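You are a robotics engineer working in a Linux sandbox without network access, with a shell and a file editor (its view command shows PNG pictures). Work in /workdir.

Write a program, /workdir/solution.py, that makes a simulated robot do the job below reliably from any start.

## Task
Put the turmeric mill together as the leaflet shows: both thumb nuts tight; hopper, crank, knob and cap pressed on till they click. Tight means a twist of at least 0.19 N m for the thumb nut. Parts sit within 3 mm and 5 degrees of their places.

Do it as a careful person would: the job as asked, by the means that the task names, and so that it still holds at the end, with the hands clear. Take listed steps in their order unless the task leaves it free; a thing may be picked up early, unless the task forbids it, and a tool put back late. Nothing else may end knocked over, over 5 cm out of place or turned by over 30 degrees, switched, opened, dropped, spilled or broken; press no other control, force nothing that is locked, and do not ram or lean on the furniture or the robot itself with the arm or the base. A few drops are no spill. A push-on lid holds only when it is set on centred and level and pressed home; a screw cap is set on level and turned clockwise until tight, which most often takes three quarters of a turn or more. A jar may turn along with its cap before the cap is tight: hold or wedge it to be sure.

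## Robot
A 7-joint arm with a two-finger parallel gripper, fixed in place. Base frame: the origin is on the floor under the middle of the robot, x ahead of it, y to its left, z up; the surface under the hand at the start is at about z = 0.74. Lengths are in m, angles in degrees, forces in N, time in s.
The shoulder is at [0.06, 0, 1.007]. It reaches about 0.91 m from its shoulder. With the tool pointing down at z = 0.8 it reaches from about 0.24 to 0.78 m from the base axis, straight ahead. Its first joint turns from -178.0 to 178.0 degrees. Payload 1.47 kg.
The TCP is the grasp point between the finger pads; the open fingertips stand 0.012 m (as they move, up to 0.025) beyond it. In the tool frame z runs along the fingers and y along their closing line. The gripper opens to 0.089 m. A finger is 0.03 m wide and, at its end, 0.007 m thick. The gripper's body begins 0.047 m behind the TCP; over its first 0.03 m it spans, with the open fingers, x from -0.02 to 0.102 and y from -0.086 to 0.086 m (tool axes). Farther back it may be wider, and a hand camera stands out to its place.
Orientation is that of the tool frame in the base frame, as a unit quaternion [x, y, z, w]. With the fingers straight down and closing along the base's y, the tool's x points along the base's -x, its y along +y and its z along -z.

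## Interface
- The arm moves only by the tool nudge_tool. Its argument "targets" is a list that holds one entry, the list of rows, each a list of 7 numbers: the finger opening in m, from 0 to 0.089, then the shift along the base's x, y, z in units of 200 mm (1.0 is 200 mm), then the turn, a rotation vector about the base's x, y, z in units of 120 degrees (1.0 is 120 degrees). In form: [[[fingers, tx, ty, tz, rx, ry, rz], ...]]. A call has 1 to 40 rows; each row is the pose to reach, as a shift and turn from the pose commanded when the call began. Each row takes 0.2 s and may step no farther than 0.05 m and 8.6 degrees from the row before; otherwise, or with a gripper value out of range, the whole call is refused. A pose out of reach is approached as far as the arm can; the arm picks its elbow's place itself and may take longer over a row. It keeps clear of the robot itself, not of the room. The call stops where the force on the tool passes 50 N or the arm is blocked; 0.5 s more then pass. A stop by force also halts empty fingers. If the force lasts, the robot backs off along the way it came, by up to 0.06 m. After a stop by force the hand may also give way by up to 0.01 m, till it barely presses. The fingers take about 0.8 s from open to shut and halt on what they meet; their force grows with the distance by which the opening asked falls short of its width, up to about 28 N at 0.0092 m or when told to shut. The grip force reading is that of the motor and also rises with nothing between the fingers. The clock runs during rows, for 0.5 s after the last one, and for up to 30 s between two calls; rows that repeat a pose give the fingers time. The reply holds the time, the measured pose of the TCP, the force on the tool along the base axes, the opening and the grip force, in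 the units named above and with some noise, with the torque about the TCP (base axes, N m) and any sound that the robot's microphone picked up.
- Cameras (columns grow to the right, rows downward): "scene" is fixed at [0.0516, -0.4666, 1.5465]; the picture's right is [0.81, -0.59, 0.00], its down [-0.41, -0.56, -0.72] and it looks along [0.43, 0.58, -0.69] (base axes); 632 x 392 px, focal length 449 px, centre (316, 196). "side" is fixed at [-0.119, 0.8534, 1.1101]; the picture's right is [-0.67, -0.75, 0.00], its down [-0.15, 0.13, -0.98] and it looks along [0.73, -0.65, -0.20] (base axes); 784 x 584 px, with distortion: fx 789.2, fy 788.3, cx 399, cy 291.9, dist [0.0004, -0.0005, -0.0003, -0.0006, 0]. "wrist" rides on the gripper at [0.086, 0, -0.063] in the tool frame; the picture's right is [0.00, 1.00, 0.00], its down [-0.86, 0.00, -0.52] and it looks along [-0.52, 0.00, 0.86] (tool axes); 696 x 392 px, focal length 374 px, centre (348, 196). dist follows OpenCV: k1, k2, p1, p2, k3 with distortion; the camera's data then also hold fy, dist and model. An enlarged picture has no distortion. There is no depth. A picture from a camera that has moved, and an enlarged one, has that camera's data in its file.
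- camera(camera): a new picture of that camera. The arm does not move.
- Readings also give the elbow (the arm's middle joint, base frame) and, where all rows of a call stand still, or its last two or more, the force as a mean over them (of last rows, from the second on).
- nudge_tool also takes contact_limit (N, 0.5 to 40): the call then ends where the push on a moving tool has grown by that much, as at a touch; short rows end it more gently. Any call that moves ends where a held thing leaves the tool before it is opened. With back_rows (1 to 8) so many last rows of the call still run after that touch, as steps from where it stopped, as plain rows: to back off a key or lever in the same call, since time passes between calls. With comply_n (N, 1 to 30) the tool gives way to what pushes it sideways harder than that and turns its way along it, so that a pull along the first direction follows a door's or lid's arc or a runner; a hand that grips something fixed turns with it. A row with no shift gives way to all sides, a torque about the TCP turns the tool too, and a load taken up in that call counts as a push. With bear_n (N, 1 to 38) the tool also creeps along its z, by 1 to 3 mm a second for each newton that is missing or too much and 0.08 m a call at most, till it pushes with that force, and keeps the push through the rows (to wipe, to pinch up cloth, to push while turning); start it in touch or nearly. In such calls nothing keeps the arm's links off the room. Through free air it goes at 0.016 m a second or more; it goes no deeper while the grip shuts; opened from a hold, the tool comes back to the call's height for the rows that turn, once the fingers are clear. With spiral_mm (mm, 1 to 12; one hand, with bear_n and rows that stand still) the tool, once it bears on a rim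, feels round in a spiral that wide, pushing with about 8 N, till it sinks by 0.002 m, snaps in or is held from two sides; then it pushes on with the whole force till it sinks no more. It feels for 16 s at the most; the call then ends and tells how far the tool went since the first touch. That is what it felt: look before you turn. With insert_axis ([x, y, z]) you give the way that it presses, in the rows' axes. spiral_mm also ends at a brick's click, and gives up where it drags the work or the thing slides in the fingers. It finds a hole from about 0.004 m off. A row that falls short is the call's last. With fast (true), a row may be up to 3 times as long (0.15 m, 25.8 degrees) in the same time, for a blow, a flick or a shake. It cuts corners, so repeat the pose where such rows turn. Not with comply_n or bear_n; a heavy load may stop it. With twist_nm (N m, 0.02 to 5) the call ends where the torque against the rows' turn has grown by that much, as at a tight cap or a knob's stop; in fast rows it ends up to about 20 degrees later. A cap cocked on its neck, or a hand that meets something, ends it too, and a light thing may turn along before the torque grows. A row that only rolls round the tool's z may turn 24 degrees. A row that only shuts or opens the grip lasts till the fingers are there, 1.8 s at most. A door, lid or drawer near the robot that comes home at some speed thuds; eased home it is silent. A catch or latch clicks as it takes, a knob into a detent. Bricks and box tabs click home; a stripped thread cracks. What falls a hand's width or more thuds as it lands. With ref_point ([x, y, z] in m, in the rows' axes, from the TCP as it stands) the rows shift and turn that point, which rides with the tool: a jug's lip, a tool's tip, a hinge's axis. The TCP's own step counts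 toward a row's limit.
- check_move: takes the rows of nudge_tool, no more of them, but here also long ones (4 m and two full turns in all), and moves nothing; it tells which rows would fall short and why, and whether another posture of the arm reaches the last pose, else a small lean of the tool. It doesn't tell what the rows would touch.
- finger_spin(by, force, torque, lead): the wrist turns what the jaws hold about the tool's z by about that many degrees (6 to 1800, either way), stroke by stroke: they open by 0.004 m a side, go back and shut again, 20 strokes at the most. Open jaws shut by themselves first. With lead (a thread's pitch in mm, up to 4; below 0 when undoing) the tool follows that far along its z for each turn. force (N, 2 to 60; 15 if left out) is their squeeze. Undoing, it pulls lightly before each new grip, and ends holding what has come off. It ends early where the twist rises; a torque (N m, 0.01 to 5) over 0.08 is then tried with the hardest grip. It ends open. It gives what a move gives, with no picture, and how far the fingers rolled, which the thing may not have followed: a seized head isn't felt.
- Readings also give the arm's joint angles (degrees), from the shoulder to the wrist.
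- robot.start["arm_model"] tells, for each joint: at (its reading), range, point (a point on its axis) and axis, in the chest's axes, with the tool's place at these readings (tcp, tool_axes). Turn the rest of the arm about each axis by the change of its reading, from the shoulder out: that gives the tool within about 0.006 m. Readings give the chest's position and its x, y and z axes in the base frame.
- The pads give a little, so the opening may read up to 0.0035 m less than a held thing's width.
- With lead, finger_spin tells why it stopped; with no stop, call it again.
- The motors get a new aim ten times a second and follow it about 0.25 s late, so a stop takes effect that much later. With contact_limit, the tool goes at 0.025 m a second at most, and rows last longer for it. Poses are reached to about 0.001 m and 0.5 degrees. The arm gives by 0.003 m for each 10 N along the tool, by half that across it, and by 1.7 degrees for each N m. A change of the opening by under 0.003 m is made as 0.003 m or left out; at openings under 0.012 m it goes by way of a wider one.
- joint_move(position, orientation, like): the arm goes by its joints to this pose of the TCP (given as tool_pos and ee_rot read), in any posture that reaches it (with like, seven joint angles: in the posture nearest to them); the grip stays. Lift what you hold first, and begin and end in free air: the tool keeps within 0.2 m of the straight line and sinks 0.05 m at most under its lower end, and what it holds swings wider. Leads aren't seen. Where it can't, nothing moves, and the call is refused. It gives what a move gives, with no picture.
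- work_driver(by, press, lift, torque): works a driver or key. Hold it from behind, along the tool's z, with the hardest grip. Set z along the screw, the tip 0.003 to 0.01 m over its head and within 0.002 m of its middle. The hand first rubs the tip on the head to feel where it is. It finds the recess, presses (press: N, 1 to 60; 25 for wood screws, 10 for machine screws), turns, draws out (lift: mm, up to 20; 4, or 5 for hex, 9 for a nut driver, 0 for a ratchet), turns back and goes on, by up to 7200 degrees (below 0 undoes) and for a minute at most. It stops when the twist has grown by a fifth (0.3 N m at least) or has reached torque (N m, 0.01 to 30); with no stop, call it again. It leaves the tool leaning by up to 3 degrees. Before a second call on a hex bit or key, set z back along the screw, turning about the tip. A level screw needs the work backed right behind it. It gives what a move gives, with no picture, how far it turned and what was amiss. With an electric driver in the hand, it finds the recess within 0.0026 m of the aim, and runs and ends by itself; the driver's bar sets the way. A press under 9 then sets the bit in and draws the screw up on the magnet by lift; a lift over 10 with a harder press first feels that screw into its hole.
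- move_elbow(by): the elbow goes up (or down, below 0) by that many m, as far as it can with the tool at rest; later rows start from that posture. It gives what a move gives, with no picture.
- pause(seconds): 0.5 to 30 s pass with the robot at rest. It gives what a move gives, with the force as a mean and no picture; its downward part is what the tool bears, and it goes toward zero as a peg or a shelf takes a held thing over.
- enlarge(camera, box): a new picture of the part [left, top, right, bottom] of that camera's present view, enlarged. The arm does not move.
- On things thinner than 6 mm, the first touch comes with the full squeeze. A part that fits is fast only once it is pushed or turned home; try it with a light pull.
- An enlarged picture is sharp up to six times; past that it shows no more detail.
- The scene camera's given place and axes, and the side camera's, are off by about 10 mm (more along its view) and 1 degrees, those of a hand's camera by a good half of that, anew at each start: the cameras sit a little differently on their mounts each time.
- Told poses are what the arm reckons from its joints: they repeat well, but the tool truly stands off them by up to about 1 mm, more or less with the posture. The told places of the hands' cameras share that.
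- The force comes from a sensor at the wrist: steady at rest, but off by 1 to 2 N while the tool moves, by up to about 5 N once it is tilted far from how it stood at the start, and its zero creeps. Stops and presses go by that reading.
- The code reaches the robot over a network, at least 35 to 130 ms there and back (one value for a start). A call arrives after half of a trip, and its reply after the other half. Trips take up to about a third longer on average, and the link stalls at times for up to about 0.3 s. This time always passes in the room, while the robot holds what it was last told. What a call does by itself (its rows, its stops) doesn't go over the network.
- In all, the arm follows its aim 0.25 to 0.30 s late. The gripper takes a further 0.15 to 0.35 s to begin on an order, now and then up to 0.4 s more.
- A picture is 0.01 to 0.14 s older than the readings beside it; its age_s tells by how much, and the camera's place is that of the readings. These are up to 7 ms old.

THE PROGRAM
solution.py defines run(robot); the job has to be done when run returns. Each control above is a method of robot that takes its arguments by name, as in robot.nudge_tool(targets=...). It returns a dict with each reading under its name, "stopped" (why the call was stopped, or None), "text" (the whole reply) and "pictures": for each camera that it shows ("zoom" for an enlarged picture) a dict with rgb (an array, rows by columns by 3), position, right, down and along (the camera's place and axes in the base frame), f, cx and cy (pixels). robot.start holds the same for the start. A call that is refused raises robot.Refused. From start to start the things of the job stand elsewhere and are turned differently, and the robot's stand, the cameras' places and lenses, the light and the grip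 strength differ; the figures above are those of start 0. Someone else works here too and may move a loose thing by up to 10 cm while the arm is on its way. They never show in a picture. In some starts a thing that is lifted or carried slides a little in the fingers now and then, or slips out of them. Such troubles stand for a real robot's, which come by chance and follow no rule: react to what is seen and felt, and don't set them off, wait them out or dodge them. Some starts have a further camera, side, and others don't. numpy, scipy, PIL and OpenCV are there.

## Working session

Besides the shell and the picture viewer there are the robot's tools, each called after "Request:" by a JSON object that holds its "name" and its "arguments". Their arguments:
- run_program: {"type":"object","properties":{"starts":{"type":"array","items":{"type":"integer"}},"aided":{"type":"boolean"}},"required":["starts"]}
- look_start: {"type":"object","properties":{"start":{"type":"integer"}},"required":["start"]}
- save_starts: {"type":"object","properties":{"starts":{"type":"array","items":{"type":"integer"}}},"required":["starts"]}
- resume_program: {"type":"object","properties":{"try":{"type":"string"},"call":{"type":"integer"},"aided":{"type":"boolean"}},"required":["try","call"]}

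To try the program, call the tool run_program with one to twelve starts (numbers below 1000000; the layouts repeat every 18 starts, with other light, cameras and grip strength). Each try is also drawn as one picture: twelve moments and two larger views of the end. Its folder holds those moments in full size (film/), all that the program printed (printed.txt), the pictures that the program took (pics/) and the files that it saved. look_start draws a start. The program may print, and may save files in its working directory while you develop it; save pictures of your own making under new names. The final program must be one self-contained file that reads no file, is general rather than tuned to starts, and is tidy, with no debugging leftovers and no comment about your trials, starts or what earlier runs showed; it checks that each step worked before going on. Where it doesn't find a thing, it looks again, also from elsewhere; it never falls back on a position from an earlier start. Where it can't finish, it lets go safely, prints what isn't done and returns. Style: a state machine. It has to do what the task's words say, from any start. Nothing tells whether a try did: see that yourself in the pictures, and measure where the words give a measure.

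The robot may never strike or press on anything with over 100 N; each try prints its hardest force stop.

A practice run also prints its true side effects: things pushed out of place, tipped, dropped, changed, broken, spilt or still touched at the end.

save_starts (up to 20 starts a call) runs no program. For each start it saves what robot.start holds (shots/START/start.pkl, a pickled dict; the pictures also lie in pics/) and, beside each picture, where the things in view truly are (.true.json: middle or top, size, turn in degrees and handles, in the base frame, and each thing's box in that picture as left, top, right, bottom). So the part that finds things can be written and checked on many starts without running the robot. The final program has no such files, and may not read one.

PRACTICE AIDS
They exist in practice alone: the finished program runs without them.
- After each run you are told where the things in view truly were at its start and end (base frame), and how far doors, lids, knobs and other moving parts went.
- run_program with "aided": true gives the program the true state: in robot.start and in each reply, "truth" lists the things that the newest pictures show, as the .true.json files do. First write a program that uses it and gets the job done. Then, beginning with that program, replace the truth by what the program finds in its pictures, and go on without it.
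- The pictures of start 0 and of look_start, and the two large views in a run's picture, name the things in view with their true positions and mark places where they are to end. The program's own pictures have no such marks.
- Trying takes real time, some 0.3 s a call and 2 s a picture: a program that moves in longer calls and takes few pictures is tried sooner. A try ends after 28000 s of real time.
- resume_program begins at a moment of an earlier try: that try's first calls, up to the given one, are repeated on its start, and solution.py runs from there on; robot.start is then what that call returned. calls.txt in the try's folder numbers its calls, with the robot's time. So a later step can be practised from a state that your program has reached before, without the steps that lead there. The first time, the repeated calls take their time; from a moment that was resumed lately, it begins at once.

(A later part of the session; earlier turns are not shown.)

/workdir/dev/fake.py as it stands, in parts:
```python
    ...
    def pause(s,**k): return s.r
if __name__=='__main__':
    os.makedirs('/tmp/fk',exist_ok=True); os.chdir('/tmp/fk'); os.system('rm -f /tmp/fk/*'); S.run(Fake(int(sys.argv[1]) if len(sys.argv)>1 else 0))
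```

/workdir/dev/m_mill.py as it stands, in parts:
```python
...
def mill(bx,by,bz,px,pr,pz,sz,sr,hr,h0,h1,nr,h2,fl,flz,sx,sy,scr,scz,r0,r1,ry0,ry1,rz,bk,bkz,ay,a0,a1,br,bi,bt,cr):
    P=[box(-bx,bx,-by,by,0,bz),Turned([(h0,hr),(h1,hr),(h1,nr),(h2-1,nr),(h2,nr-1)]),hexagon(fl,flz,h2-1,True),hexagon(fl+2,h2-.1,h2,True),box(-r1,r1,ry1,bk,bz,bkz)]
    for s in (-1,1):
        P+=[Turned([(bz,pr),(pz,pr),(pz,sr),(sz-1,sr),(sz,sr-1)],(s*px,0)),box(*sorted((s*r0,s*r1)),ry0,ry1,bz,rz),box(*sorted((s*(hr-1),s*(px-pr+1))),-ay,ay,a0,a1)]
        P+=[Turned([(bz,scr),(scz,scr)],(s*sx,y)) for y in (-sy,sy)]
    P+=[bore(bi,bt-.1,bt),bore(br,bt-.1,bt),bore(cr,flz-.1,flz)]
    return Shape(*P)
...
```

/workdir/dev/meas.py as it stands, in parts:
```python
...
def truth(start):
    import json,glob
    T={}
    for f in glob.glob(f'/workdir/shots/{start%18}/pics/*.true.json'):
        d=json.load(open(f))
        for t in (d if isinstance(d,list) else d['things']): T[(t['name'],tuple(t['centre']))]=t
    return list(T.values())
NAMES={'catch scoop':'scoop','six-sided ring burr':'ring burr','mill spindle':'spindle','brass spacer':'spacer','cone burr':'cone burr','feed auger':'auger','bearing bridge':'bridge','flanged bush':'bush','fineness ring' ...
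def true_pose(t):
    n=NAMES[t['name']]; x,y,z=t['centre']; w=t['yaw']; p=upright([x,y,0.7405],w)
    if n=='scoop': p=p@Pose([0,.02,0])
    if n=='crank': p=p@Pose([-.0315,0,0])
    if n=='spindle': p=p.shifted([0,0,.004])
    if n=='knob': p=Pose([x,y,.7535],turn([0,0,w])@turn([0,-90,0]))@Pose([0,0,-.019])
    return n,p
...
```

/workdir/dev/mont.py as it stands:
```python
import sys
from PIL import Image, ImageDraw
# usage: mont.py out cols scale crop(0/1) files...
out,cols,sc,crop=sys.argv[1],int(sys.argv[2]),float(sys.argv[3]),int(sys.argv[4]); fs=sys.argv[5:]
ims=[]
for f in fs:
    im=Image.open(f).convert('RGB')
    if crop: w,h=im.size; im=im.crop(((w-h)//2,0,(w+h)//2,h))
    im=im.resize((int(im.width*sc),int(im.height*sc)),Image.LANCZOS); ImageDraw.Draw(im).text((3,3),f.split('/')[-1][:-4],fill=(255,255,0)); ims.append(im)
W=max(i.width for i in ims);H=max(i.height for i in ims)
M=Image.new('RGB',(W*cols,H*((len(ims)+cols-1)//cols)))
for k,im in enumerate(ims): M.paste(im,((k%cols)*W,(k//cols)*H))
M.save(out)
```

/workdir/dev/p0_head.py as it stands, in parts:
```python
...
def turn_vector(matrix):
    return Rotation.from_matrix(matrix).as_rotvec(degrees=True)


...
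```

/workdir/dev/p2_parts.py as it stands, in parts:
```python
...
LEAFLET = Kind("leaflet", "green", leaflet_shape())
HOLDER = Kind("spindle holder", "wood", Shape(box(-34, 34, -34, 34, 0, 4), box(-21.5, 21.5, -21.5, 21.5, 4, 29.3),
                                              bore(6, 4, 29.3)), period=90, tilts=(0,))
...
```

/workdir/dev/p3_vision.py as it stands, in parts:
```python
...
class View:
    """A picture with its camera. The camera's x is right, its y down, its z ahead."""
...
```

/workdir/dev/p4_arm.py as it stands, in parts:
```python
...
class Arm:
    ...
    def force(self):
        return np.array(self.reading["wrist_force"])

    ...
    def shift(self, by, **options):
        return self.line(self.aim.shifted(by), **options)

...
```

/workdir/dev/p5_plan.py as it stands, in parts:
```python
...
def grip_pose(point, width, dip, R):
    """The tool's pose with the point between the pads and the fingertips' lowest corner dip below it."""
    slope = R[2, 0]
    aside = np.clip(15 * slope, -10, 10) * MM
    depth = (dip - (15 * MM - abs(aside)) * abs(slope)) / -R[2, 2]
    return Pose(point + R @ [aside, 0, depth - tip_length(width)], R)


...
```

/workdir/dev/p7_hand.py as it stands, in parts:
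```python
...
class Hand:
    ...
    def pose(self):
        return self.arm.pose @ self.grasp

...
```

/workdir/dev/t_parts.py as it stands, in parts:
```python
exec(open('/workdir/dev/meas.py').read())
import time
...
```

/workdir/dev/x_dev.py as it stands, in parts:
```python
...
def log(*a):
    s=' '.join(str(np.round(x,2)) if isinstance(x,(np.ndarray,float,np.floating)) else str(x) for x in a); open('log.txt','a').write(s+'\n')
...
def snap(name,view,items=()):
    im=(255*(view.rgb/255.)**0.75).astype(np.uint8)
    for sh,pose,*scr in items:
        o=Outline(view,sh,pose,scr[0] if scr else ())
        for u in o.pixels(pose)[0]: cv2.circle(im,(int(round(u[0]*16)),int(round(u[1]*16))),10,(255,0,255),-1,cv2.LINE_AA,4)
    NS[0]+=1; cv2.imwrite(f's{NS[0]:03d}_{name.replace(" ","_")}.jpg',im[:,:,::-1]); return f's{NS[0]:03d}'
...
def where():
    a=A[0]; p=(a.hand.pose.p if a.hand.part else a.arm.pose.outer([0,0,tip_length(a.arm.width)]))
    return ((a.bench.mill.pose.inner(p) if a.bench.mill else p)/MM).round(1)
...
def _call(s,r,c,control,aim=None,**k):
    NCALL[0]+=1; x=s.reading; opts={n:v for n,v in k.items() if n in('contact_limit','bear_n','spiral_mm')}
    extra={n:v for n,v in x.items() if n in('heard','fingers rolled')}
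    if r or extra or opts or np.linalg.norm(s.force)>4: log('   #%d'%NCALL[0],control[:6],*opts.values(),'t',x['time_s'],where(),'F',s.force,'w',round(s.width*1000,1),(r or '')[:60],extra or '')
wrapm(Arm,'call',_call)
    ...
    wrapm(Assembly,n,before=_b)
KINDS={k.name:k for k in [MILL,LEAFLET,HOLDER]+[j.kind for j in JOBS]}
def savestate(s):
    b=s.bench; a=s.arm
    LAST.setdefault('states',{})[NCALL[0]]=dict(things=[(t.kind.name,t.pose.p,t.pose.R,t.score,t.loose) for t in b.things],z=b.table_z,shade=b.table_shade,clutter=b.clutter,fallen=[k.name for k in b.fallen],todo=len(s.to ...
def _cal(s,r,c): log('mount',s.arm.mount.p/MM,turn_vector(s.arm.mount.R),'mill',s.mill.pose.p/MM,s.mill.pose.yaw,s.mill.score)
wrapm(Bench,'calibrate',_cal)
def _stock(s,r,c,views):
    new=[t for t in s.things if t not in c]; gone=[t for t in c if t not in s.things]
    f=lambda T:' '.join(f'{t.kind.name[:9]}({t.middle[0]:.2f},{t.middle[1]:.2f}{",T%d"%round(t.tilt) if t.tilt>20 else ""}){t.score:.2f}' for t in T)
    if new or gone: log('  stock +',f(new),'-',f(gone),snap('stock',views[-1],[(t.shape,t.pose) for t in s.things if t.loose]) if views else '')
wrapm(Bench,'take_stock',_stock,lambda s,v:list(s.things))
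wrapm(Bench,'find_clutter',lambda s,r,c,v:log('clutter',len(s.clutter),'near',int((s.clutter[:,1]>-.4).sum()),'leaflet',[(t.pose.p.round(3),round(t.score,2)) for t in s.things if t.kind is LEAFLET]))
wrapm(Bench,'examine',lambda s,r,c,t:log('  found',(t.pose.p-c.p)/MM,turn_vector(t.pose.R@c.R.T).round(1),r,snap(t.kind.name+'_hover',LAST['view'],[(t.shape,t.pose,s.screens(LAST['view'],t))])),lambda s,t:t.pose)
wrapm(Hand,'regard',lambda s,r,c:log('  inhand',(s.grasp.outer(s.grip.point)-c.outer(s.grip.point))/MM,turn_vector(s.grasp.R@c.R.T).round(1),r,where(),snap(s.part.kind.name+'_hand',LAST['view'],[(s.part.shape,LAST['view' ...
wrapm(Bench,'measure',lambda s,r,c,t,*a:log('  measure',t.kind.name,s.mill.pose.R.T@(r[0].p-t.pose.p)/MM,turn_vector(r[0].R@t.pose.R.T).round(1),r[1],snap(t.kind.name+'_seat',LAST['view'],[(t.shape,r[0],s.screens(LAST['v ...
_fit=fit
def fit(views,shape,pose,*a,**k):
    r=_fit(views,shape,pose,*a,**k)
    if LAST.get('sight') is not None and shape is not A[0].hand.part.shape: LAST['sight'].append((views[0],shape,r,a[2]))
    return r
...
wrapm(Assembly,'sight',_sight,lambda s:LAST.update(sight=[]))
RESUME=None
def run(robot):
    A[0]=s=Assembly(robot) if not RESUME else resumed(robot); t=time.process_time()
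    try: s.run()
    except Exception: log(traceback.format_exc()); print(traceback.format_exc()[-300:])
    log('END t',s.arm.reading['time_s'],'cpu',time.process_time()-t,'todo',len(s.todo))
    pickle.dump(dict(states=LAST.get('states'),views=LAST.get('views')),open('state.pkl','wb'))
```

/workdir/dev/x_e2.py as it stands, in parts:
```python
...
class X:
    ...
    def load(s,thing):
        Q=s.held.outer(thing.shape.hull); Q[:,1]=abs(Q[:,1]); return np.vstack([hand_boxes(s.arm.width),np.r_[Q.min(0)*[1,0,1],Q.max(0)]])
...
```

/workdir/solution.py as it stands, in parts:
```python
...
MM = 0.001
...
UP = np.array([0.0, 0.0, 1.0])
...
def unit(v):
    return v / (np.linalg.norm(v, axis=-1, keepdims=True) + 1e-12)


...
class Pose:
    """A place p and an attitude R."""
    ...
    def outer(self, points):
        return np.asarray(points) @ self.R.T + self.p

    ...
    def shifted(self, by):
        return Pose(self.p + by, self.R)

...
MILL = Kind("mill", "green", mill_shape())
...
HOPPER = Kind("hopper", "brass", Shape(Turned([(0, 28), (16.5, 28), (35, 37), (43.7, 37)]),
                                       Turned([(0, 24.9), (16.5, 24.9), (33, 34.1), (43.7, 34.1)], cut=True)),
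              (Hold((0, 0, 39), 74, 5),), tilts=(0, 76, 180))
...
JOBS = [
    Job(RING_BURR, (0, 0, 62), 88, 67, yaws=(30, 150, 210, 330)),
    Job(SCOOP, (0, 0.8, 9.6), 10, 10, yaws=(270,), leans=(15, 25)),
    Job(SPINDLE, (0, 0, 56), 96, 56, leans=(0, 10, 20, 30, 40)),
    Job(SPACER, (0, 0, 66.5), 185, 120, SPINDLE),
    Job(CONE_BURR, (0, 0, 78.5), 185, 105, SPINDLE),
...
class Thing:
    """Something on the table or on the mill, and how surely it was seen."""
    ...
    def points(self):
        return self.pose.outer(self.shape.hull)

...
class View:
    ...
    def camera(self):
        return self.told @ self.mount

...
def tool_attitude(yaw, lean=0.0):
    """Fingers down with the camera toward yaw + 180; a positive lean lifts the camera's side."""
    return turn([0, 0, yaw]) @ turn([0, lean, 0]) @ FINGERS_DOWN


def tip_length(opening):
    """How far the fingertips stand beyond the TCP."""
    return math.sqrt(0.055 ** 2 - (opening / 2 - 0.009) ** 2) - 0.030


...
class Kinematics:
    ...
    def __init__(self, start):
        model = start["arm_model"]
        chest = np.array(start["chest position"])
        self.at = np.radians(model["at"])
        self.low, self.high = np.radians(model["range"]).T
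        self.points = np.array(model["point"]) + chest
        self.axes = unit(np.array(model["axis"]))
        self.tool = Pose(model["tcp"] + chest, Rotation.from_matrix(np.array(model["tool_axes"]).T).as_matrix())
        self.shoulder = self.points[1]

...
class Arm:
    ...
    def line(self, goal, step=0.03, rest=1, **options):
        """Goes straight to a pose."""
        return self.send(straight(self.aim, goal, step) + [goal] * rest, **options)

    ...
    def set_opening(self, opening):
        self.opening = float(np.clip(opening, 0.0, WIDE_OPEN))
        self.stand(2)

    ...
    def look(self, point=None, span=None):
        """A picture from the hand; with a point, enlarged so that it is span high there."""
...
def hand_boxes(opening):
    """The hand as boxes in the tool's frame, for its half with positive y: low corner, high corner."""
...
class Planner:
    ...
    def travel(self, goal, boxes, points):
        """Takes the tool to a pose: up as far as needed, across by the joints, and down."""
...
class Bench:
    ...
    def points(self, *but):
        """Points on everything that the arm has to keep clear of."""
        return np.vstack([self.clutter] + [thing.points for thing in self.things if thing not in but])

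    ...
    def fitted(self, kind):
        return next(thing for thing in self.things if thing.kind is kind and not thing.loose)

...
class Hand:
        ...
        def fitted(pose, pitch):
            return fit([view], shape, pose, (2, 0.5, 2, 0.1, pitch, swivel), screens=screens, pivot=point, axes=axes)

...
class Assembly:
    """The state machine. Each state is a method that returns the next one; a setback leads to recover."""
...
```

```bash
cd /workdir && ls runs/017_start0/film; grep -n "^2[34]" runs/017_start0/calls.txt | cut -c1-150 | head -5; python3 dev/mont.py pics/m1.png 3 0.75 0 runs/017_start0/s010*.jpg runs/017_start0/s012*.jpg runs/017_start0/s024*.jpg runs/017_start0/s034*.jpg runs/017_start0/s039*.jpg runs/017_start0/s038*.jpg
```

```text
00_0s.png
01_21s.png
02_41s.png
03_78s.png
04_95s.png
05_125s.png
06_150s.png
07_187s.png
08_220s.png
09_271s.png
10_318s.png
11_376s.png
23:23 31.4 s joint_move
24:24 32.5 s nudge_tool
230:230 344.0 s nudge_tool
231:231 344.1 s camera
232:232 346.2 s nudge_tool
```

View /workdir/pics/m1.png

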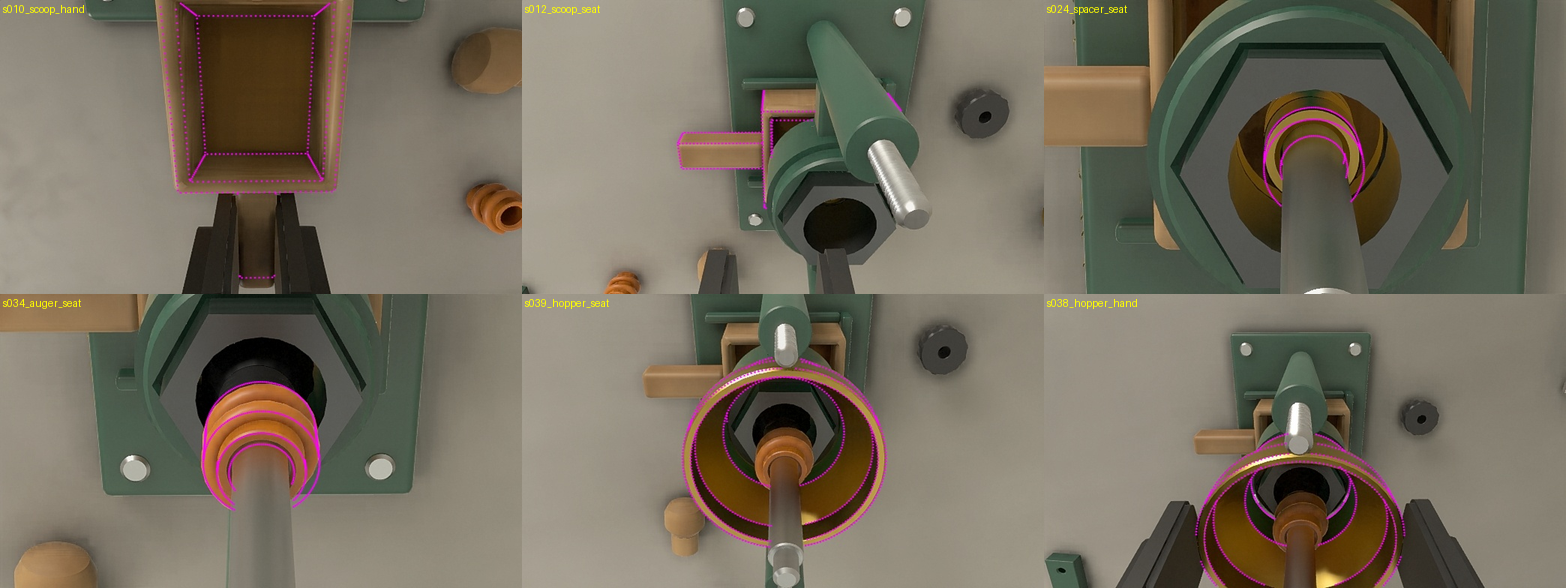

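```bash
cd /workdir && cat > dev/build.py <<'E'
import glob,sys,re,pickle,base64,zlib
def source(extra=()):
    return ''.join(open(f).read() for f in sorted(glob.glob('/workdir/dev/p[0-9]*_*.py'))+list(extra))
if __name__=='__main__':
    a=sys.argv[1:]; tail=''
    if '--resume' in a:   # --resume runs/NNN_startS CALL : state saved at or before that call
        i=a.index('--resume'); d,n=a[i+1],int(a[i+2]); a=a[:i]
        S=pickle.load(open(d+'/state.pkl','rb'))['states']; k=max(k for k in S if k<=n); st=S[k]; print('state of call',k,'todo',st['todo'])
        if 'start' not in st:
            s=pickle.load(open('/workdir/shots/0/start.pkl','rb')); st['start']={n:s[n] for n in('arm_model','chest position')}
        st['call']=n; st['exact']=k==n
        tail='\nRESUME=%r\n'%base64.b64encode(zlib.compress(pickle.dumps(st))).decode()
    open('/workdir/solution.py','w').write(source(a)+tail)
E
python3 - <<'E'
s=open('/workdir/dev/x_dev.py').read()
s=s.replace("opening=a.opening)","opening=a.opening,start={n:s.robot.start[n] for n in('arm_model','chest position')})")
s=s.replace("RESUME=None\n","""RESUME=None
def resumed(robot):
    import base64,zlib
    st=pickle.loads(zlib.decompress(base64.b64decode(RESUME)))
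    class R:
        start={**st['start'],**robot.start,**{k:v for k,v in robot.camera(camera='wrist').items() if k=='pictures' or k not in robot.start}}
        def __getattr__(s,n): return getattr(robot,n)
    s=Assembly(R()); b=s.bench; a=s.arm; NCALL[0]=st['call']+1
    b.things=[Thing(KINDS[n],Pose(p,R_),sc,lo) for n,p,R_,sc,lo in st['things']]; b.mill=b.fitted(MILL); b.table_z=st['z']; b.table_shade=st['shade']; b.clutter=st['clutter']
    b.fallen={KINDS[n] for n in st['fallen']}; s.todo=JOBS[len(JOBS)-st['todo']:]; b.wanted={j.kind for j in s.todo}
    a.mount.p,a.mount.R=st['mount']; a.offsets=[st['offset']]*5; a.aim=Pose(*st['aim']) if st['exact'] else a.pose; a.opening=st['opening'] if st['exact'] else a.width
    s.survey=s.choose; return s
""")
open('/workdir/dev/x_dev.py','w').write(s)
E
cat > dev/x_t.py <<'E'

def run(robot):
    A[0]=s=resumed(robot); arm=s.arm; mill=s.bench.mill.pose
    for opening,k in ((69,0.),(67,.37),(64,0.)):
        arm.set_opening(opening*MM); top=mill.outer([0,0,.124])
        tool=Pose(top+tip_length(arm.opening)*UP,tool_attitude(-90)); log('opening',opening,k)
        s.planner.travel(tool.shifted(.025*UP),hand_boxes(arm.opening),s.bench.points())
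        way=k*unit((arm.kinematics.shoulder-top)*[1,1,0])-UP
        arm.line(tool.shifted(3*MM*UP),step=.005); touch=tool.shifted(1.3*MM*UP)
        for d in (0,1.5,3,5,7,10):
            arm.line(touch.shifted(d*MM*way),step=.001); log(d,where(),arm.force,np.array(arm.reading['moment']),round(arm.width*1000,1),arm.reading['finger_force'],arm.sounds)
            if where()[2]<122: break
        snap('p%d'%opening,arm.look(),[(HOPPER.shape,mill.shifted(UP*.081))])
        arm.line(tool.shifted(.03*UP),step=.005)
E
sed -i 's/if r or extra or opts or np.linalg.norm(s.force)>4:/if r or extra or opts or (np.linalg.norm(s.force)>4 and not LAST.get("quiet")):/' dev/x_dev.py; sed -i 's/A\[0\]=s=resumed(robot); arm/LAST["quiet"]=1; A[0]=s=resumed(robot); arm/' dev/x_t.py
python3 dev/build.py dev/x_dev.py dev/x_t.py --resume runs/017_start0 235; sed -n 233,238p runs/017_start0/calls.txt
```

```text
state of call 214 todo 9
233 347.9 s nudge_tool
234 348.9 s joint_move
235 350.0 s nudge_tool
236 350.1 s enlarge
237 351.8 s nudge_tool
238 352.7 s nudge_tool
```

Request:
{"name": "resume_program", "arguments": {"try": "017_start0", "call": 235}}

```text
start 0: the program ran to its end; ended at 404 s after 39 calls; force stops 0; side effects: none; picture: runs/018_start0/film.png
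truly, at the start (base frame, m): catch scoop middle [0.491, 0.313, 0.757], turned 116.0 degrees; six-sided ring burr middle [0.75, 0.221, 0.757], turned 54.0 degrees; mill spindle middle [0.64, 0.37, 0.808], turned -66.0 degrees; brass spacer middle [0.593, 0.512, 0.746], turned -42.0 degrees; cone burr middle [0.622, 0.242, 0.753], turned 93.0 degrees; feed auger middle [0.483, 0.004, 0.75], turned 173.0 degrees; bearing bridge middle [0.388, -0.062, 0.745], turned 84.0 degrees; flanged bush middle [0.431, -0.23, 0.749], turned 44.0 degrees; fineness ring middle [0.58, -0.215, 0.745], turned 170.0 degrees; brass hopper middle [0.799, 0.068, 0.762], turned 54.0 degrees; thumb nut middle [0.707, 0.135, 0.747], turned -96.0 degrees; thumb nut middle [0.569, -0.069, 0.747], turned 69.0 degrees; mill crank middle [0.496, 0.154, 0.752], turned -82.0 degrees; crank knob middle [0.553, 0.019, 0.753], turned -95.0 degrees; red spindle cap middle [0.714, -0.131, 0.747], turned 6.0 degrees
truly, at the end (base frame, m): catch scoop middle [0.598, 0.125, 0.767], turned -90.0 degrees; six-sided ring burr middle [0.618, 0.125, 0.819], turned 90.0 degrees; mill spindle middle [0.618, 0.125, 0.86], turned -10.0 degrees; brass spacer middle [0.618, 0.125, 0.814], turned 138.0 degrees; cone burr middle [0.618, 0.125, 0.833], turned -117.0 degrees; feed auger middle [0.618, 0.125, 0.857], turned -100.0 degrees; bearing bridge middle [0.388, -0.062, 0.745], turned 84.0 degrees; flanged bush middle [0.431, -0.23, 0.749], turned 44.0 degrees; fineness ring middle [0.58, -0.215, 0.745], turned 170.0 degrees; brass hopper middle [0.611, 0.125, 0.847], turned 136.0 degrees; thumb nut middle [0.707, 0.135, 0.747], turned -96.0 degrees; thumb nut middle [0.569, -0.069, 0.747], turned 69.0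 degrees; mill crank middle [0.328, 0.269, 0.752], turned -180.0 degrees; crank knob middle [0.553, 0.019, 0.753], turned -95.0 degrees; red spindle cap middle [0.714, -0.131, 0.747], turned 6.0 degrees; spindle holder middle [0.64, 0.37, 0.755], turned -66.0 degrees
```

```bash
cd /workdir; cut -c1-200 runs/018_start0/log.txt; python3 dev/mont.py pics/m1.png 3 0.75 0 runs/018_start0/s0*.jpg
```

```text
opening 69 0.0
0 [  0.2   0.5 125.2] [-0.3 -0.2  0.4] [ 0.01 -0.05 -0.01] 69.1 0.0 
1.5 [  0.3   0.5 124.8] [-0.6  0.   2. ] [-0.02  0.02 -0.01] 69.6 0.5 
3 [  0.4   0.7 124.6] [-0.6 -0.1  3.9] [-0.02  0.07 -0.01] 69.6 1.3 
5 [ -0.    1.1 124.3] [-0.8 -0.3  6.6] [ 0.03  0.06 -0.02] 69.6 1.9 
7 [ -0.1  -0.2 122.8] [-3.9 -0.7  8.5] [-0.01  0.27 -0.01] 70.4 4.0 
10 [ -0.9  -0.1 122.5] [-4.  -0.2 11.9] [ 0.    0.48 -0.01] 70.4 4.9 
opening 67 0.37
0 [ -0.1   0.4 125.6] [-0.5 -0.5  0.7] [ 0.06 -0.08 -0.01] 68.5 0.1 
1.5 [  0.3  -0.  125.3] [-0.1 -0.4  2.7] [ 0.   -0.15 -0.02] 66.9 0.9 
3 [  0.2  -0.  125.2] [-0.1 -0.9  5. ] [-0.01 -0.07 -0.01] 66.9 0.6 
5 [  0.1  -0.3 124.7] [-0.1 -0.5  7.4] [ 0.01 -0.06 -0.01] 67.2 1.9 
7 [  0.1  -0.3 124.6] [-0.5 -0.4  9.1] [-0.02 -0.03 -0.01] 67.5 2.8 
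10 [  0.   -0.8 124.6] [-1.5 -1.  14.8] [-0.04 -0.03 -0.03] 65.9 8.0 
   #261 nudge_ t 386.2 [ -0.1  -1.9 131.8] F [ 0.2 -0.1  0.5] w 67.2 stopped in row 4: the held thing left the tool; the commande 
opening 64 0.0
0 [ -0.1   0.3 125.2] [ 0.1 -0.1  0.8] [ 0.01  0.01 -0.02] 64.3 0.3 
1.5 [ -0.1   0.4 125.1] [ 0.  -0.3  2.6] [ 0.04  0.   -0.01] 64.3 0.1 
3 [ -0.2   0.7 125.1] [-0.8 -0.3  5.6] [-0.02  0.07 -0.01] 64.8 0.9 
5 [ -0.3   0.8 125. ] [-0.5 -0.8  6.8] [-0.04  0.09 -0.01] 64.8 1.2 
7 [ -0.5   1.1 123.6] [ 0.2 -0.5  7.8] [-0.1  0.   0. ] 62.7 9.0 
10 [ -0.8   1.2 117.9] [-0.2 -0.4  5.4] [ 0.03 -0.03 -0.01] 63.7 0.0 
```

View /workdir/pics/m1.png

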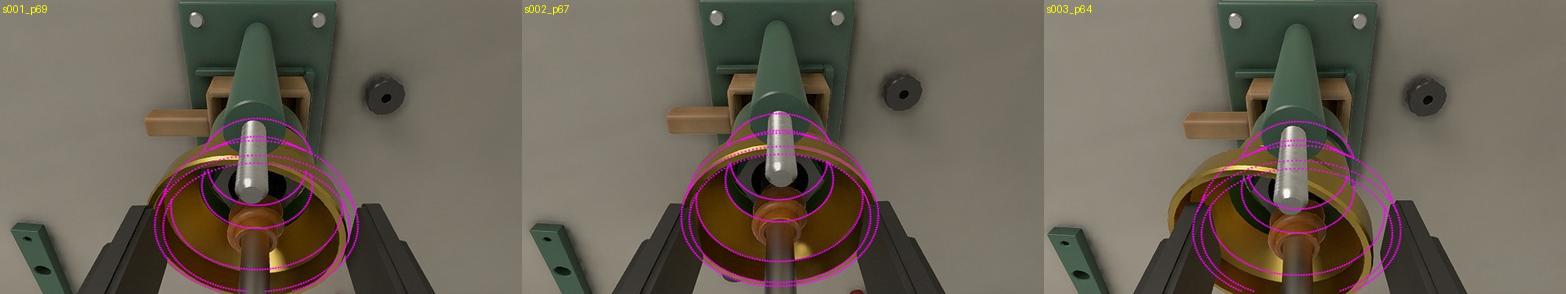

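```bash
cd /workdir
cat > dev/x_t.py <<'E'

def run(robot):
    LAST["quiet"]=1; A[0]=s=resumed(robot); arm=s.arm; mill=s.bench.mill.pose
    arm.set_opening(.089); top=mill.outer([0,0,.120])
    tool=grip_pose(top,.074,.005,tool_attitude(-90,-24)); up=tool.shifted(.085*UP)
    arm.line(up); arm.line(tool,step=.008,contact_limit=5); arm.set_opening(.062)
    def rep(d): log(d,((arm.pose.p-tool.p)/MM).round(1),turn_vector(arm.pose.R@tool.R.T).round(1),arm.force,np.array(arm.reading['moment']),round(arm.width*1000,1),arm.reading['finger_force'],arm.sounds,arm.reading['stopped'])
    rep('shut'); snap('a',arm.look(),[(HOPPER.shape,mill.shifted(UP*.081))])
    way=.37*unit((arm.kinematics.shoulder-top)*[1,1,0])-UP
    for d in range(4,44,4):
        arm.line(tool.shifted(d*MM*way),step=.002); rep(d)
        if arm.force[2]>42 or arm.pose.p[2]<tool.p[2]-.008: break
    snap('b',arm.look(),[(HOPPER.shape,mill.shifted(UP*.08))])
    arm.line(tool.shifted(-UP*.001),step=.005); rep('back'); arm.set_opening(.089); arm.line(up); snap('c',arm.look(),[(HOPPER.shape,mill.shifted(UP*.08))])
    # friction on a post
    arm.set_opening(.03); top=mill.outer([.05,0,.153]); tool=grip_pose(top,.006,.008,tool_attitude(-90)); arm.line(tool.shifted(UP*.07)); arm.line(tool,step=.008,contact_limit=5); arm.set_opening(0); rep('post')
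    for d in range(4,44,4):
        arm.line(tool.shifted(d*MM*way),step=.002); rep(d)
        if arm.force[2]>42 or arm.pose.p[2]<tool.p[2]-.006: break
    arm.line(tool,step=.005); arm.set_opening(.03); arm.shift(UP*.08)
E
python3 dev/build.py dev/x_dev.py dev/x_t.py --resume runs/017_start0 235
```

```text
state of call 214 todo 9
```

Request:
{"name": "resume_program", "arguments": {"try": "017_start0", "call": 235}}

```text
start 0: the program ran to its end; ended at 401 s after 33 calls; force stops 0; side effects: none; picture: runs/019_start0/film.png
truly, at the start (base frame, m): catch scoop middle [0.491, 0.313, 0.757], turned 116.0 degrees; six-sided ring burr middle [0.75, 0.221, 0.757], turned 54.0 degrees; mill spindle middle [0.64, 0.37, 0.808], turned -66.0 degrees; brass spacer middle [0.593, 0.512, 0.746], turned -42.0 degrees; cone burr middle [0.622, 0.242, 0.753], turned 93.0 degrees; feed auger middle [0.483, 0.004, 0.75], turned 173.0 degrees; bearing bridge middle [0.388, -0.062, 0.745], turned 84.0 degrees; flanged bush middle [0.431, -0.23, 0.749], turned 44.0 degrees; fineness ring middle [0.58, -0.215, 0.745], turned 170.0 degrees; brass hopper middle [0.799, 0.068, 0.762], turned 54.0 degrees; thumb nut middle [0.707, 0.135, 0.747], turned -96.0 degrees; thumb nut middle [0.569, -0.069, 0.747], turned 69.0 degrees; mill crank middle [0.496, 0.154, 0.752], turned -82.0 degrees; crank knob middle [0.553, 0.019, 0.753], turned -95.0 degrees; red spindle cap middle [0.714, -0.131, 0.747], turned 6.0 degrees
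truly, at the end (base frame, m): catch scoop middle [0.598, 0.125, 0.767], turned -90.0 degrees; six-sided ring burr middle [0.618, 0.125, 0.819], turned 89.0 degrees; mill spindle middle [0.618, 0.125, 0.861], turned -10.0 degrees; cone burr middle [0.618, 0.124, 0.833], turned -117.0 degrees; feed auger middle [0.618, 0.125, 0.857], turned -100.0 degrees; bearing bridge middle [0.388, -0.062, 0.745], turned 84.0 degrees; flanged bush middle [0.431, -0.23, 0.749], turned 44.0 degrees; fineness ring middle [0.58, -0.215, 0.745], turned 170.0 degrees; brass hopper middle [0.618, 0.125, 0.843], turned 140.0 degrees; thumb nut middle [0.707, 0.135, 0.747], turned -96.0 degrees; thumb nut middle [0.569, -0.069, 0.747], turned 69.0 degrees; mill crank middle [0.328, 0.269, 0.752], turned -180.0 degrees; crank knob middle [0.553, 0.019, 0.753], turned -95.0 degrees; red spindle cap middle [0.714, -0.131, 0.747], turned 6.0 degrees; spindle holder middle [0.64, 0.37, 0.755], turned -66.0 degrees; mill leaflet middle [0.911, 0.362, 0.873], turned -90.0 degrees
```

```bash
cd /workdir && cut -c1-200 runs/019_start0/log.txt; python3 dev/mont.py pics/m1.png 3 0.75 0 runs/019_start0/s0*.jpg
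```

```text
   #239 nudge_ 5 t 357.3 [  4.3  -0.2 125.5] F [-0.6  0.2  0.2] w 88.8  
shut [-0.2 -0.2 -0.1] [-0.   0.  -0.3] [-0.7  0.1  0.6] [-0.01 -0.11  0.05] 73.9 27.9  None
4 [-0.3 -0.2 -0.2] [-0.  -0.1 -0.2] [-0.3 -0.1  6.3] [-0.02  0.    0.02] 73.9 27.8  None
8 [-0.3 -0.1 -0.3] [-0.  -0.1 -0.2] [-1.3  0.1 12.1] [-0.04  0.08  0.03] 73.9 28.1  None
12 [-0.3  0.1 -1.3] [ 0.1 -0.7 -0.1] [-1.  -0.4 16.4] [ 0.03 -0.07  0.04] 73.9 28.0  None
16 [-1.   0.1 -4.5] [ 0.1 -0.8 -0.1] [ 1.   0.1 16.8] [ 0.02 -0.03  0.03] 73.9 28.3  None
20 [-1.9 -0.1 -6.3] [ 0.1 -0.8 -0.2] [ 0.1 -0.3 19.4] [0.   0.   0.03] 73.9 27.7  None
24 [ -1.4  -0.2 -10.6] [ 0.2 -1.2 -0.1] [ 4.7  0.1 16.9] [-0.01 -0.12  0.03] 73.6 28.1  None
back [ 0.7 -0.8 -2.1] [-0.1  0.1 -0.3] [-0.3  0.  -0.1] [-0.03 -0.04  0.  ] 73.6 27.8  None
   #255 nudge_ 5 t 380.3 [ 49.9   0.9 144.6] F [ 0.  -0.2  0.5] w 30.1  
post [-0.5  0.2 -0.6] [-0.3  0.  -0. ] [-2.7 -0.4  1. ] [ 0.01  0.04 -0.01] 5.6 28.0  None
4 [-0.5  0.2 -0.6] [-0.2 -0.1 -0. ] [-1.3  0.4  5.7] [-0.01  0.15 -0.03] 5.6 27.9  None
8 [-0.6  0.2 -0.6] [-0.1 -0.3 -0. ] [-1.3  0.7 10.9] [-0.03  0.18 -0.02] 5.6 27.9  None
12 [-0.7  0.2 -0.6] [-0.1 -0.6 -0. ] [-0.8  0.6 15.7] [-0.04  0.2  -0.01] 5.6 28.6  None
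16 [-0.8  0.2 -0.6] [-0.1 -1.   0.2] [-0.6  0.7 20.6] [-0.06  0.22 -0.02] 5.6 27.6  None
20 [-0.9  0.2 -0.6] [-0.1 -1.3  0.2] [-0.6  0.9 25.6] [-0.12  0.28 -0.01] 5.6 27.9  None
24 [-1.   0.2 -0.6] [-0.  -1.5  0.2] [-0.8  0.7 30.7] [-0.1  0.3  0. ] 5.6 28.1  None
28 [-1.   0.  -0.4] [-0.  -1.9  0.2] [-0.3  1.  35.7] [-0.13  0.32  0.  ] 5.6 27.6  None
32 [-1.1 -0.1 -0.5] [-0.  -2.2  0.2] [-0.1  0.9 40.4] [-0.1   0.33  0.03] 6.1 28.4  None
36 [-1.1 -0.1 -0.5] [ 0.1 -2.3  0.2] [-2.2  1.5 45.5] [-0.1   0.37  0.04] 6.1 27.6  None
```

```bash
cd /workdir && cat > dev/x_t.py <<'E'

def run(robot):
    LAST["quiet"]=1; A[0]=s=resumed(robot); arm=s.arm; mill=s.bench.mill.pose
    def rep(d): log(d,((arm.pose.p-tool.p)/MM).round(1),turn_vector(arm.pose.R@tool.R.T).round(1),arm.force,np.array(arm.reading['moment']),round(arm.width*1000,1),arm.reading['finger_force'],arm.sounds,arm.reading['stopped'])
    for opening,x,dy,most in ((56,19,2,14),(56,19,-2,14),(56,19,0,42)):
        log('opening',opening,x,dy); arm.set_opening(opening*MM); top=mill.outer([x*MM,dy*MM,.1252])
        tool=Pose(top+tip_length(arm.opening)*UP,tool_attitude(-90)); up=tool.shifted(.03*UP)
        arm.line(up); arm.line(tool,step=.005)
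        way=.37*unit((arm.kinematics.shoulder-top)*[1,1,0])-UP
        for d in range(4,44,4):
            arm.line(tool.shifted(d*MM*way),step=.002); rep(d)
            if arm.force[2]>most or arm.pose.p[2]<tool.p[2]-.004: break
        snap('b',arm.look(),[(HOPPER.shape,mill.shifted(UP*.081))])
        arm.line(tool,step=.005); arm.line(up)
E
python3 dev/build.py dev/x_dev.py dev/x_t.py --resume runs/017_start0 235
```

```text
state of call 214 todo 9
```

Request:
{"name": "resume_program", "arguments": {"try": "017_start0", "call": 235}}

```text
start 0: the program ran to its end; ended at 403 s after 33 calls; force stops 0; side effects: none; picture: runs/020_start0/film.png
truly, at the start (base frame, m): catch scoop middle [0.491, 0.313, 0.757], turned 116.0 degrees; six-sided ring burr middle [0.75, 0.221, 0.757], turned 54.0 degrees; mill spindle middle [0.64, 0.37, 0.808], turned -66.0 degrees; brass spacer middle [0.593, 0.512, 0.746], turned -42.0 degrees; cone burr middle [0.622, 0.242, 0.753], turned 93.0 degrees; feed auger middle [0.483, 0.004, 0.75], turned 173.0 degrees; bearing bridge middle [0.388, -0.062, 0.745], turned 84.0 degrees; flanged bush middle [0.431, -0.23, 0.749], turned 44.0 degrees; fineness ring middle [0.58, -0.215, 0.745], turned 170.0 degrees; brass hopper middle [0.799, 0.068, 0.762], turned 54.0 degrees; thumb nut middle [0.707, 0.135, 0.747], turned -96.0 degrees; thumb nut middle [0.569, -0.069, 0.747], turned 69.0 degrees; mill crank middle [0.496, 0.154, 0.752], turned -82.0 degrees; crank knob middle [0.553, 0.019, 0.753], turned -95.0 degrees; red spindle cap middle [0.714, -0.131, 0.747], turned 6.0 degrees
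truly, at the end (base frame, m): catch scoop middle [0.598, 0.125, 0.767], turned -90.0 degrees; six-sided ring burr middle [0.618, 0.125, 0.819], turned 89.0 degrees; mill spindle middle [0.618, 0.125, 0.861], turned -10.0 degrees; cone burr middle [0.618, 0.124, 0.833], turned -117.0 degrees; feed auger middle [0.618, 0.125, 0.857], turned -100.0 degrees; bearing bridge middle [0.388, -0.062, 0.745], turned 84.0 degrees; flanged bush middle [0.431, -0.23, 0.749], turned 44.0 degrees; fineness ring middle [0.58, -0.215, 0.745], turned 170.0 degrees; brass hopper middle [0.618, 0.125, 0.842], turned 143.0 degrees; thumb nut middle [0.707, 0.135, 0.747], turned -96.0 degrees; thumb nut middle [0.569, -0.069, 0.747], turned 69.0 degrees; mill crank middle [0.328, 0.269, 0.752], turned -180.0 degrees; crank knob middle [0.553, 0.019, 0.753], turned -95.0 degrees; red spindle cap middle [0.714, -0.131, 0.747], turned 6.0 degrees; spindle holder middle [0.64, 0.37, 0.755], turned -66.0 degrees; mill leaflet middle [0.911, 0.362, 0.873], turned -90.0 degrees
```

```bash
cd /workdir && cut -c1-200 runs/020_start0/log.txt
```

```text
opening 56 19 2
4 [ 0.1  0.1 -0.2] [-0.1 -0.2 -0.1] [-0.2 -0.3  5.9] [ 0.04 -0.06 -0.02] 56.3 1.0  None
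8 [-1.  -0.4 -2.9] [ 0.1 -0.3 -0.2] [ 0.8 -0.2  8.4] [ 0.08 -0.1  -0.02] 64.0 2.1  None
   #242 nudge_ t 359.9 [ 19.6   0.1 125.2] F [-1.4  0.5  2. ] w 56.0 stopped in row 2: the held thing left the tool; the commande 
12 [-1.9 -0.6  0. ] [-0.1  0.  -0. ] [-1.4  0.5  2. ] [ 0.02 -0.14  0.  ] 56.0 0.1  stopped in row 2: the held thing left the tool; the commanded pose is now the measured one
   #243 nudge_ t 363.0 [ 20.   -0.6 123.9] F [-5.3  0.  22.1] w 54.1  {'heard': 'snap'}
16 [-2.8 -1.  -1. ] [ 0.1 -0.3  0.2] [-5.3  0.  22.1] [ 0.03  0.52 -0.04] 54.1 6.5 snap None
   #245 nudge_ t 364.8 [ 19.9   2.2 124.4] F [-0.4 -0.1  0.1] w 52.5 stopped in row 5: the held thing left the tool; the commande 
opening 56 19 -2
4 [-0.5 -0.2 -1.4] [-0.  -0.2  0.2] [0.6 0.2 3.9] [ 0.05 -0.04 -0.01] 56.3 0.9 snap None
8 [-1.8 -0.4 -1.3] [ 0.1 -0.2  0.3] [-2.6 -0.6  9.4] [ 0.09  0.07 -0.03] 56.8 2.5 snap None
12 [-2.3 -0.3 -4.4] [ 0.1 -0.3  0.2] [-2.4  0.3 11.6] [ 0.11  0.07 -0.03] 64.3 4.3 snap None
   #254 nudge_ t 377.6 [ 19.5  -2.4 124.4] F [-2.   0.1  1.3] w 55.7 stopped in row 3: the held thing left the tool; the commande 
opening 56 19 0
4 [-0.3  0.  -1.1] [-0.  -0.2  0.2] [ 0.6 -0.3  4.2] [ 0.06 -0.1  -0.02] 56.0 0.5 snap None
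8 [-1.5 -0.1 -0.8] [ 0.2 -0.2  0.2] [-0.3 -0.9  7.5] [ 0.02 -0.39 -0.03] 54.4 5.5 snap None
12 [-1.4  0.  -0.7] [-0.  -0.2  0.2] [-2.  -0.8 16.5] [ 0.01  0.18 -0.01] 53.1 4.2 snap None
16 [-1.8  0.  -1. ] [ 0.1 -0.5  0.2] [-2.7 -1.1 21.4] [ 0.02  0.22 -0.01] 54.1 6.6 snap None
   #263 nudge_ t 393.2 [ 19.1  -3.4 123.6] F [-0.7 -0.3  4.4] w 53.6 stopped in row 4: the held thing left the tool; the commande 
20 [-3.6 -0.1 -1.2] [-0.1 -0.5  0.3] [-0.7 -0.3  4.4] [-0.06 -0.04 -0.01] 53.6 0.0 snap stopped in row 4: the held thing left the tool; the commanded pose is now the measured one
   #264 nudge_ t 394.6 [ 18.5  -3.8 124.1] F [-3.5 -0.2  6.2] w 56.8 stopped in row 3: the held thing left the tool; the commande 
24 [-4.   0.4 -1.3] [ 0.1 -0.6  0.6] [-3.5 -0.2  6.2] [0.03 0.21 0.01] 56.8 2.2 snap stopped in row 3: the held thing left the tool; the commanded pose is now the measured one
28 [-6.   0.1 -4.9] [ 0.6 -1.2 -0. ] [-11.5  -1.7  37.7] [0.08 0.62 0.21] 63.7 17.4 snap None
   #267 nudge_ t 401.2 [ 18.7  -1.9 124.1] F [-1.1 -0.5  1.7] w 52.5 stopped in row 6: the held thing left the tool; the commande 
```

```bash
cd /workdir && cat > dev/x_t.py <<'E'

def run(robot):
    LAST["quiet"]=1; A[0]=s=resumed(robot); arm=s.arm; mill=s.bench.mill.pose
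    def rep(d): log(d,((arm.pose.p-tool.p)/MM).round(1),turn_vector(arm.pose.R@tool.R.T).round(1),arm.force,np.array(arm.reading['moment']),round(arm.width*1000,1),arm.reading['finger_force'],arm.sounds,arm.reading['stopped'])
    for lean,k,most in ((15,0.15,13),(25,0,42)):
        log('lean',lean,k); arm.set_opening(0); top=mill.outer([0,-.037,.1252]); R=tool_attitude(-180,lean)
        tool=Pose(top-tip_length(0)*R[:,2],R); up=tool.shifted(.03*UP)
        s.planner.travel(up,hand_boxes(0),s.bench.points()); arm.line(tool,step=.005); rep(0)
        way=k*unit((arm.kinematics.shoulder-top)*[1,1,0])-UP
        for d in range(3,44,3):
            arm.line(tool.shifted(d*MM*way),step=.002); rep(d)
            if arm.force[2]>most or arm.pose.p[2]<tool.p[2]-.004 or np.linalg.norm(arm.force)>44: break
        snap('b',arm.look(),[(HOPPER.shape,mill.shifted(UP*.081))])
        arm.line(tool,step=.005); arm.line(up)
E
python3 dev/build.py dev/x_dev.py dev/x_t.py --resume runs/017_start0 235
```

```text
state of call 214 todo 9
```

Request:
{"name": "resume_program", "arguments": {"try": "017_start0", "call": 235}}

```text
start 0: the program ran to its end; ended at 389 s after 30 calls; force stops 0; side effects: none; picture: runs/021_start0/film.png
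truly, at the start (base frame, m): catch scoop middle [0.491, 0.313, 0.757], turned 116.0 degrees; six-sided ring burr middle [0.75, 0.221, 0.757], turned 54.0 degrees; mill spindle middle [0.64, 0.37, 0.808], turned -66.0 degrees; brass spacer middle [0.593, 0.512, 0.746], turned -42.0 degrees; cone burr middle [0.622, 0.242, 0.753], turned 93.0 degrees; feed auger middle [0.483, 0.004, 0.75], turned 173.0 degrees; bearing bridge middle [0.388, -0.062, 0.745], turned 84.0 degrees; flanged bush middle [0.431, -0.23, 0.749], turned 44.0 degrees; fineness ring middle [0.58, -0.215, 0.745], turned 170.0 degrees; brass hopper middle [0.799, 0.068, 0.762], turned 54.0 degrees; thumb nut middle [0.707, 0.135, 0.747], turned -96.0 degrees; thumb nut middle [0.569, -0.069, 0.747], turned 69.0 degrees; mill crank middle [0.496, 0.154, 0.752], turned -82.0 degrees; crank knob middle [0.553, 0.019, 0.753], turned -95.0 degrees; red spindle cap middle [0.714, -0.131, 0.747], turned 6.0 degrees
truly, at the end (base frame, m): catch scoop middle [0.598, 0.125, 0.767], turned -90.0 degrees; six-sided ring burr middle [0.618, 0.125, 0.819], turned 89.0 degrees; mill spindle middle [0.618, 0.125, 0.861], turned -10.0 degrees; feed auger middle [0.618, 0.125, 0.857], turned -100.0 degrees; bearing bridge middle [0.388, -0.062, 0.745], turned 84.0 degrees; flanged bush middle [0.431, -0.23, 0.749], turned 44.0 degrees; fineness ring middle [0.58, -0.215, 0.745], turned 170.0 degrees; brass hopper middle [0.618, 0.125, 0.842], turned 140.0 degrees; thumb nut middle [0.707, 0.135, 0.747], turned -96.0 degrees; thumb nut middle [0.569, -0.069, 0.747], turned 69.0 degrees; mill crank middle [0.328, 0.269, 0.752], turned -180.0 degrees; crank knob middle [0.553, 0.019, 0.753], turned -95.0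 degrees; red spindle cap middle [0.714, -0.131, 0.747], turned 6.0 degrees; spindle holder middle [0.64, 0.37, 0.755], turned -66.0 degrees; mill leaflet middle [0.911, 0.362, 0.873], turned -90.0 degrees
```

```bash
cd /workdir && cut -c1-200 runs/021_start0/log.txt
```

```text
lean 15 0.15
0 [ 0.1 -0.2 -0.2] [ 0.1 -0.  -0.2] [-0.5  0.2  0.3] [-0.05 -0.06 -0.03] 0.0 22.5  None
3 [-0.1  0.4 -0.5] [ 0.1 -0.1 -0.3] [-1.1 -0.3  4.3] [-0.06 -0.02 -0.04] 0.0 22.2  None
6 [-0.1  0.3 -0.6] [ 0.1 -0.2 -0.2] [-2.4  0.3  7.3] [-0.03 -0.03 -0.02] 0.0 22.7  None
9 [-0.4  1.2 -1.5] [ 0.2 -0.5 -0.2] [-4.  -0.2 10.9] [ 0.   -0.01 -0.02] 0.0 22.1  None
12 [-0.8  1.4 -1.9] [ 0.2 -0.6 -0.1] [-6.1  0.1 14.5] [-0.02  0.01 -0.01] 0.0 21.8  None
lean 25 0
0 [ 0.1  0.1 -0.1] [-0.   0.1  0.1] [ 0.1 -0.3  0.3] [0.03 0.03 0.  ] 0.0 23.0  None
3 [ 0.2  0.6 -0.6] [-0.  -0.1  0.1] [-1.6 -0.4  3.3] [ 0.01 -0.05 -0.01] 0.0 21.7  None
6 [ 0.2  0.9 -0.8] [ 0.1 -0.3  0.1] [-4.3 -1.2  7.9] [ 0.01 -0.01 -0.02] 0.0 21.6  None
9 [ 0.2  0.9 -1. ] [ 0.1 -0.5  0.3] [-7.5 -0.5 12.6] [-0.01 -0.02 -0.03] 0.0 22.4  None
12 [ 0.1  1.1 -1.4] [ 0.2 -0.6  0.2] [-10.3  -1.2  17.1] [-0.02 -0.02 -0.04] 0.0 22.3  None
   #258 nudge_ t 380.6 [ -1.1 -37.2 123.1] F [-11.4  -2.1  20. ] w 0.0  {'heard': 'snap'}
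15 [-0.5  1.  -2.2] [ 0.2 -0.7  0.2] [-11.4  -2.1  20. ] [-0.06  0.02 -0.06] 0.0 21.9 snap None
18 [-0.6  1.  -2.3] [ 0.2 -0.8  0.2] [-14.7  -2.6  24.9] [-0.04 -0.01 -0.02] 0.0 22.0 snap None
21 [-0.6  1.  -2.4] [ 0.3 -1.1  0.2] [-17.2  -3.3  29.7] [-0.07  0.01 -0.02] 0.0 22.0 snap None
24 [-0.7  1.  -2.4] [ 0.3 -1.3  0.2] [-20.   -4.2  34.3] [-0.07  0.   -0.03] 0.0 22.4 snap None
27 [-0.8  1.  -2.5] [ 0.3 -1.4  0.2] [-22.7  -5.   38.9] [-0.08  0.01 -0.05] 0.0 22.1 snap None
```

```bash
cd /workdir && ls runs/017_start0/pics | sed -n '30,44p' | tr '\n' ' '; python3 - <<'E'
s=open('/workdir/dev/meas.py').read()
a=s.index("def true_pose")
s=s.replace("    n=NAMES[t['name']]; x,y,z","    n=NAMES[t['name']]; x,y,z")
s+='''
KINDS={k.name:k for k in [MILL,LEAFLET,HOLDER]+[j.kind for j in JOBS]}
def runstate(run):
    import glob
    d=glob.glob(f'/workdir/runs/{run:03d}_*')[0] if isinstance(run,int) else '/workdir/runs/'+run
    return d,pickle.load(open(d+'/state.pkl','rb'))
def runviews(run):
    import glob
    d,S=runstate(run); st=S['states'][min(S['states'])]; m=Pose(*st['mount'])
    files=sorted(f for f in glob.glob(d+'/pics/*.png') if not f.split('/')[-1].startswith('000'))
    class L(dict):
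        def __missing__(s,n):
            k=[v[0] for v in S['views']].index(n); _,p,R,f,c,o=S['views'][k]
            return View(dict(rgb=cv2.imread(files[k])[:,:,::-1],position=p,right=R[:,0],down=R[:,1],along=R[:,2],f=f,cx=c[0]+.5,cy=c[1]+.5),m,o)
    V=L(); V.calls=[v[0] for v in S['views']]; V.files=files; return V
def runthings(run,call):
    d,S=runstate(run); st=S['states'][max(k for k in S['states'] if k<=call)]
    return [Thing(KINDS[n],Pose(p,R),sc,lo) for n,p,R,sc,lo in st['things']],st
'''
open('/workdir/dev/meas.py','w').write(s)
E
cat > /tmp/a.py <<'E'
exec(open('/workdir/dev/meas.py').read())
V=runviews(17); print(V.calls,len(V.calls),len(V.files))
print({t['name']:t['size'] for t in truth(0) if t['name'] in NAMES})
E
python3 /tmp/a.py
```

```text
045_wrist.png 050_wrist.json 050_wrist.png 051_zoom.json 051_zoom.png 062_zoom.json 062_zoom.png 063_wrist.json 063_wrist.png 066_zoom.json 066_zoom.png 073_zoom.json 073_zoom.png 079_wrist.json 079_wrist.png [4, 7, 10, 13, 16, 19, 22, 25, 28, 31, 34, 37, 41, 42, 50, 51, 54, 60, 65, 66, 74, 82, 83, 91, 92, 102, 107, 108, 116, 117, 120, 126, 130, 131, 142, 146, 147, 155, 156, 157, 160, 166, 170, 171, 179, 180, 181, 184, 190, 194, 195, 203, 204, 205, 208, 214, 218, 219, 227, 228, 231, 236] 62 62
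{'catch scoop': [0.052, 0.102, 0.034], 'six-sided ring burr': [0.036, 0.042, 0.034], 'mill spindle': [0.01, 0.01, 0.129], 'brass spacer': [0.016, 0.016, 0.012], 'cone burr': [0.025, 0.025, 0.027], 'feed auger': [0.021, 0.021, 0.02], 'bearing bridge': [0.124, 0.026, 0.01], 'flanged bush': [0.023, 0.023, 0.018], 'fineness ring': [0.036, 0.036, 0.011], 'brass hopper': [0.074, 0.074, 0.044], 'thumb nut': [0.026, 0.026, 0.014], 'mill crank': [0.085, 0.022, 0.024], 'crank knob': [0.026, 0.026, 0.038], 'red spindle cap': [0.018, 0.018, 0.015]}
```

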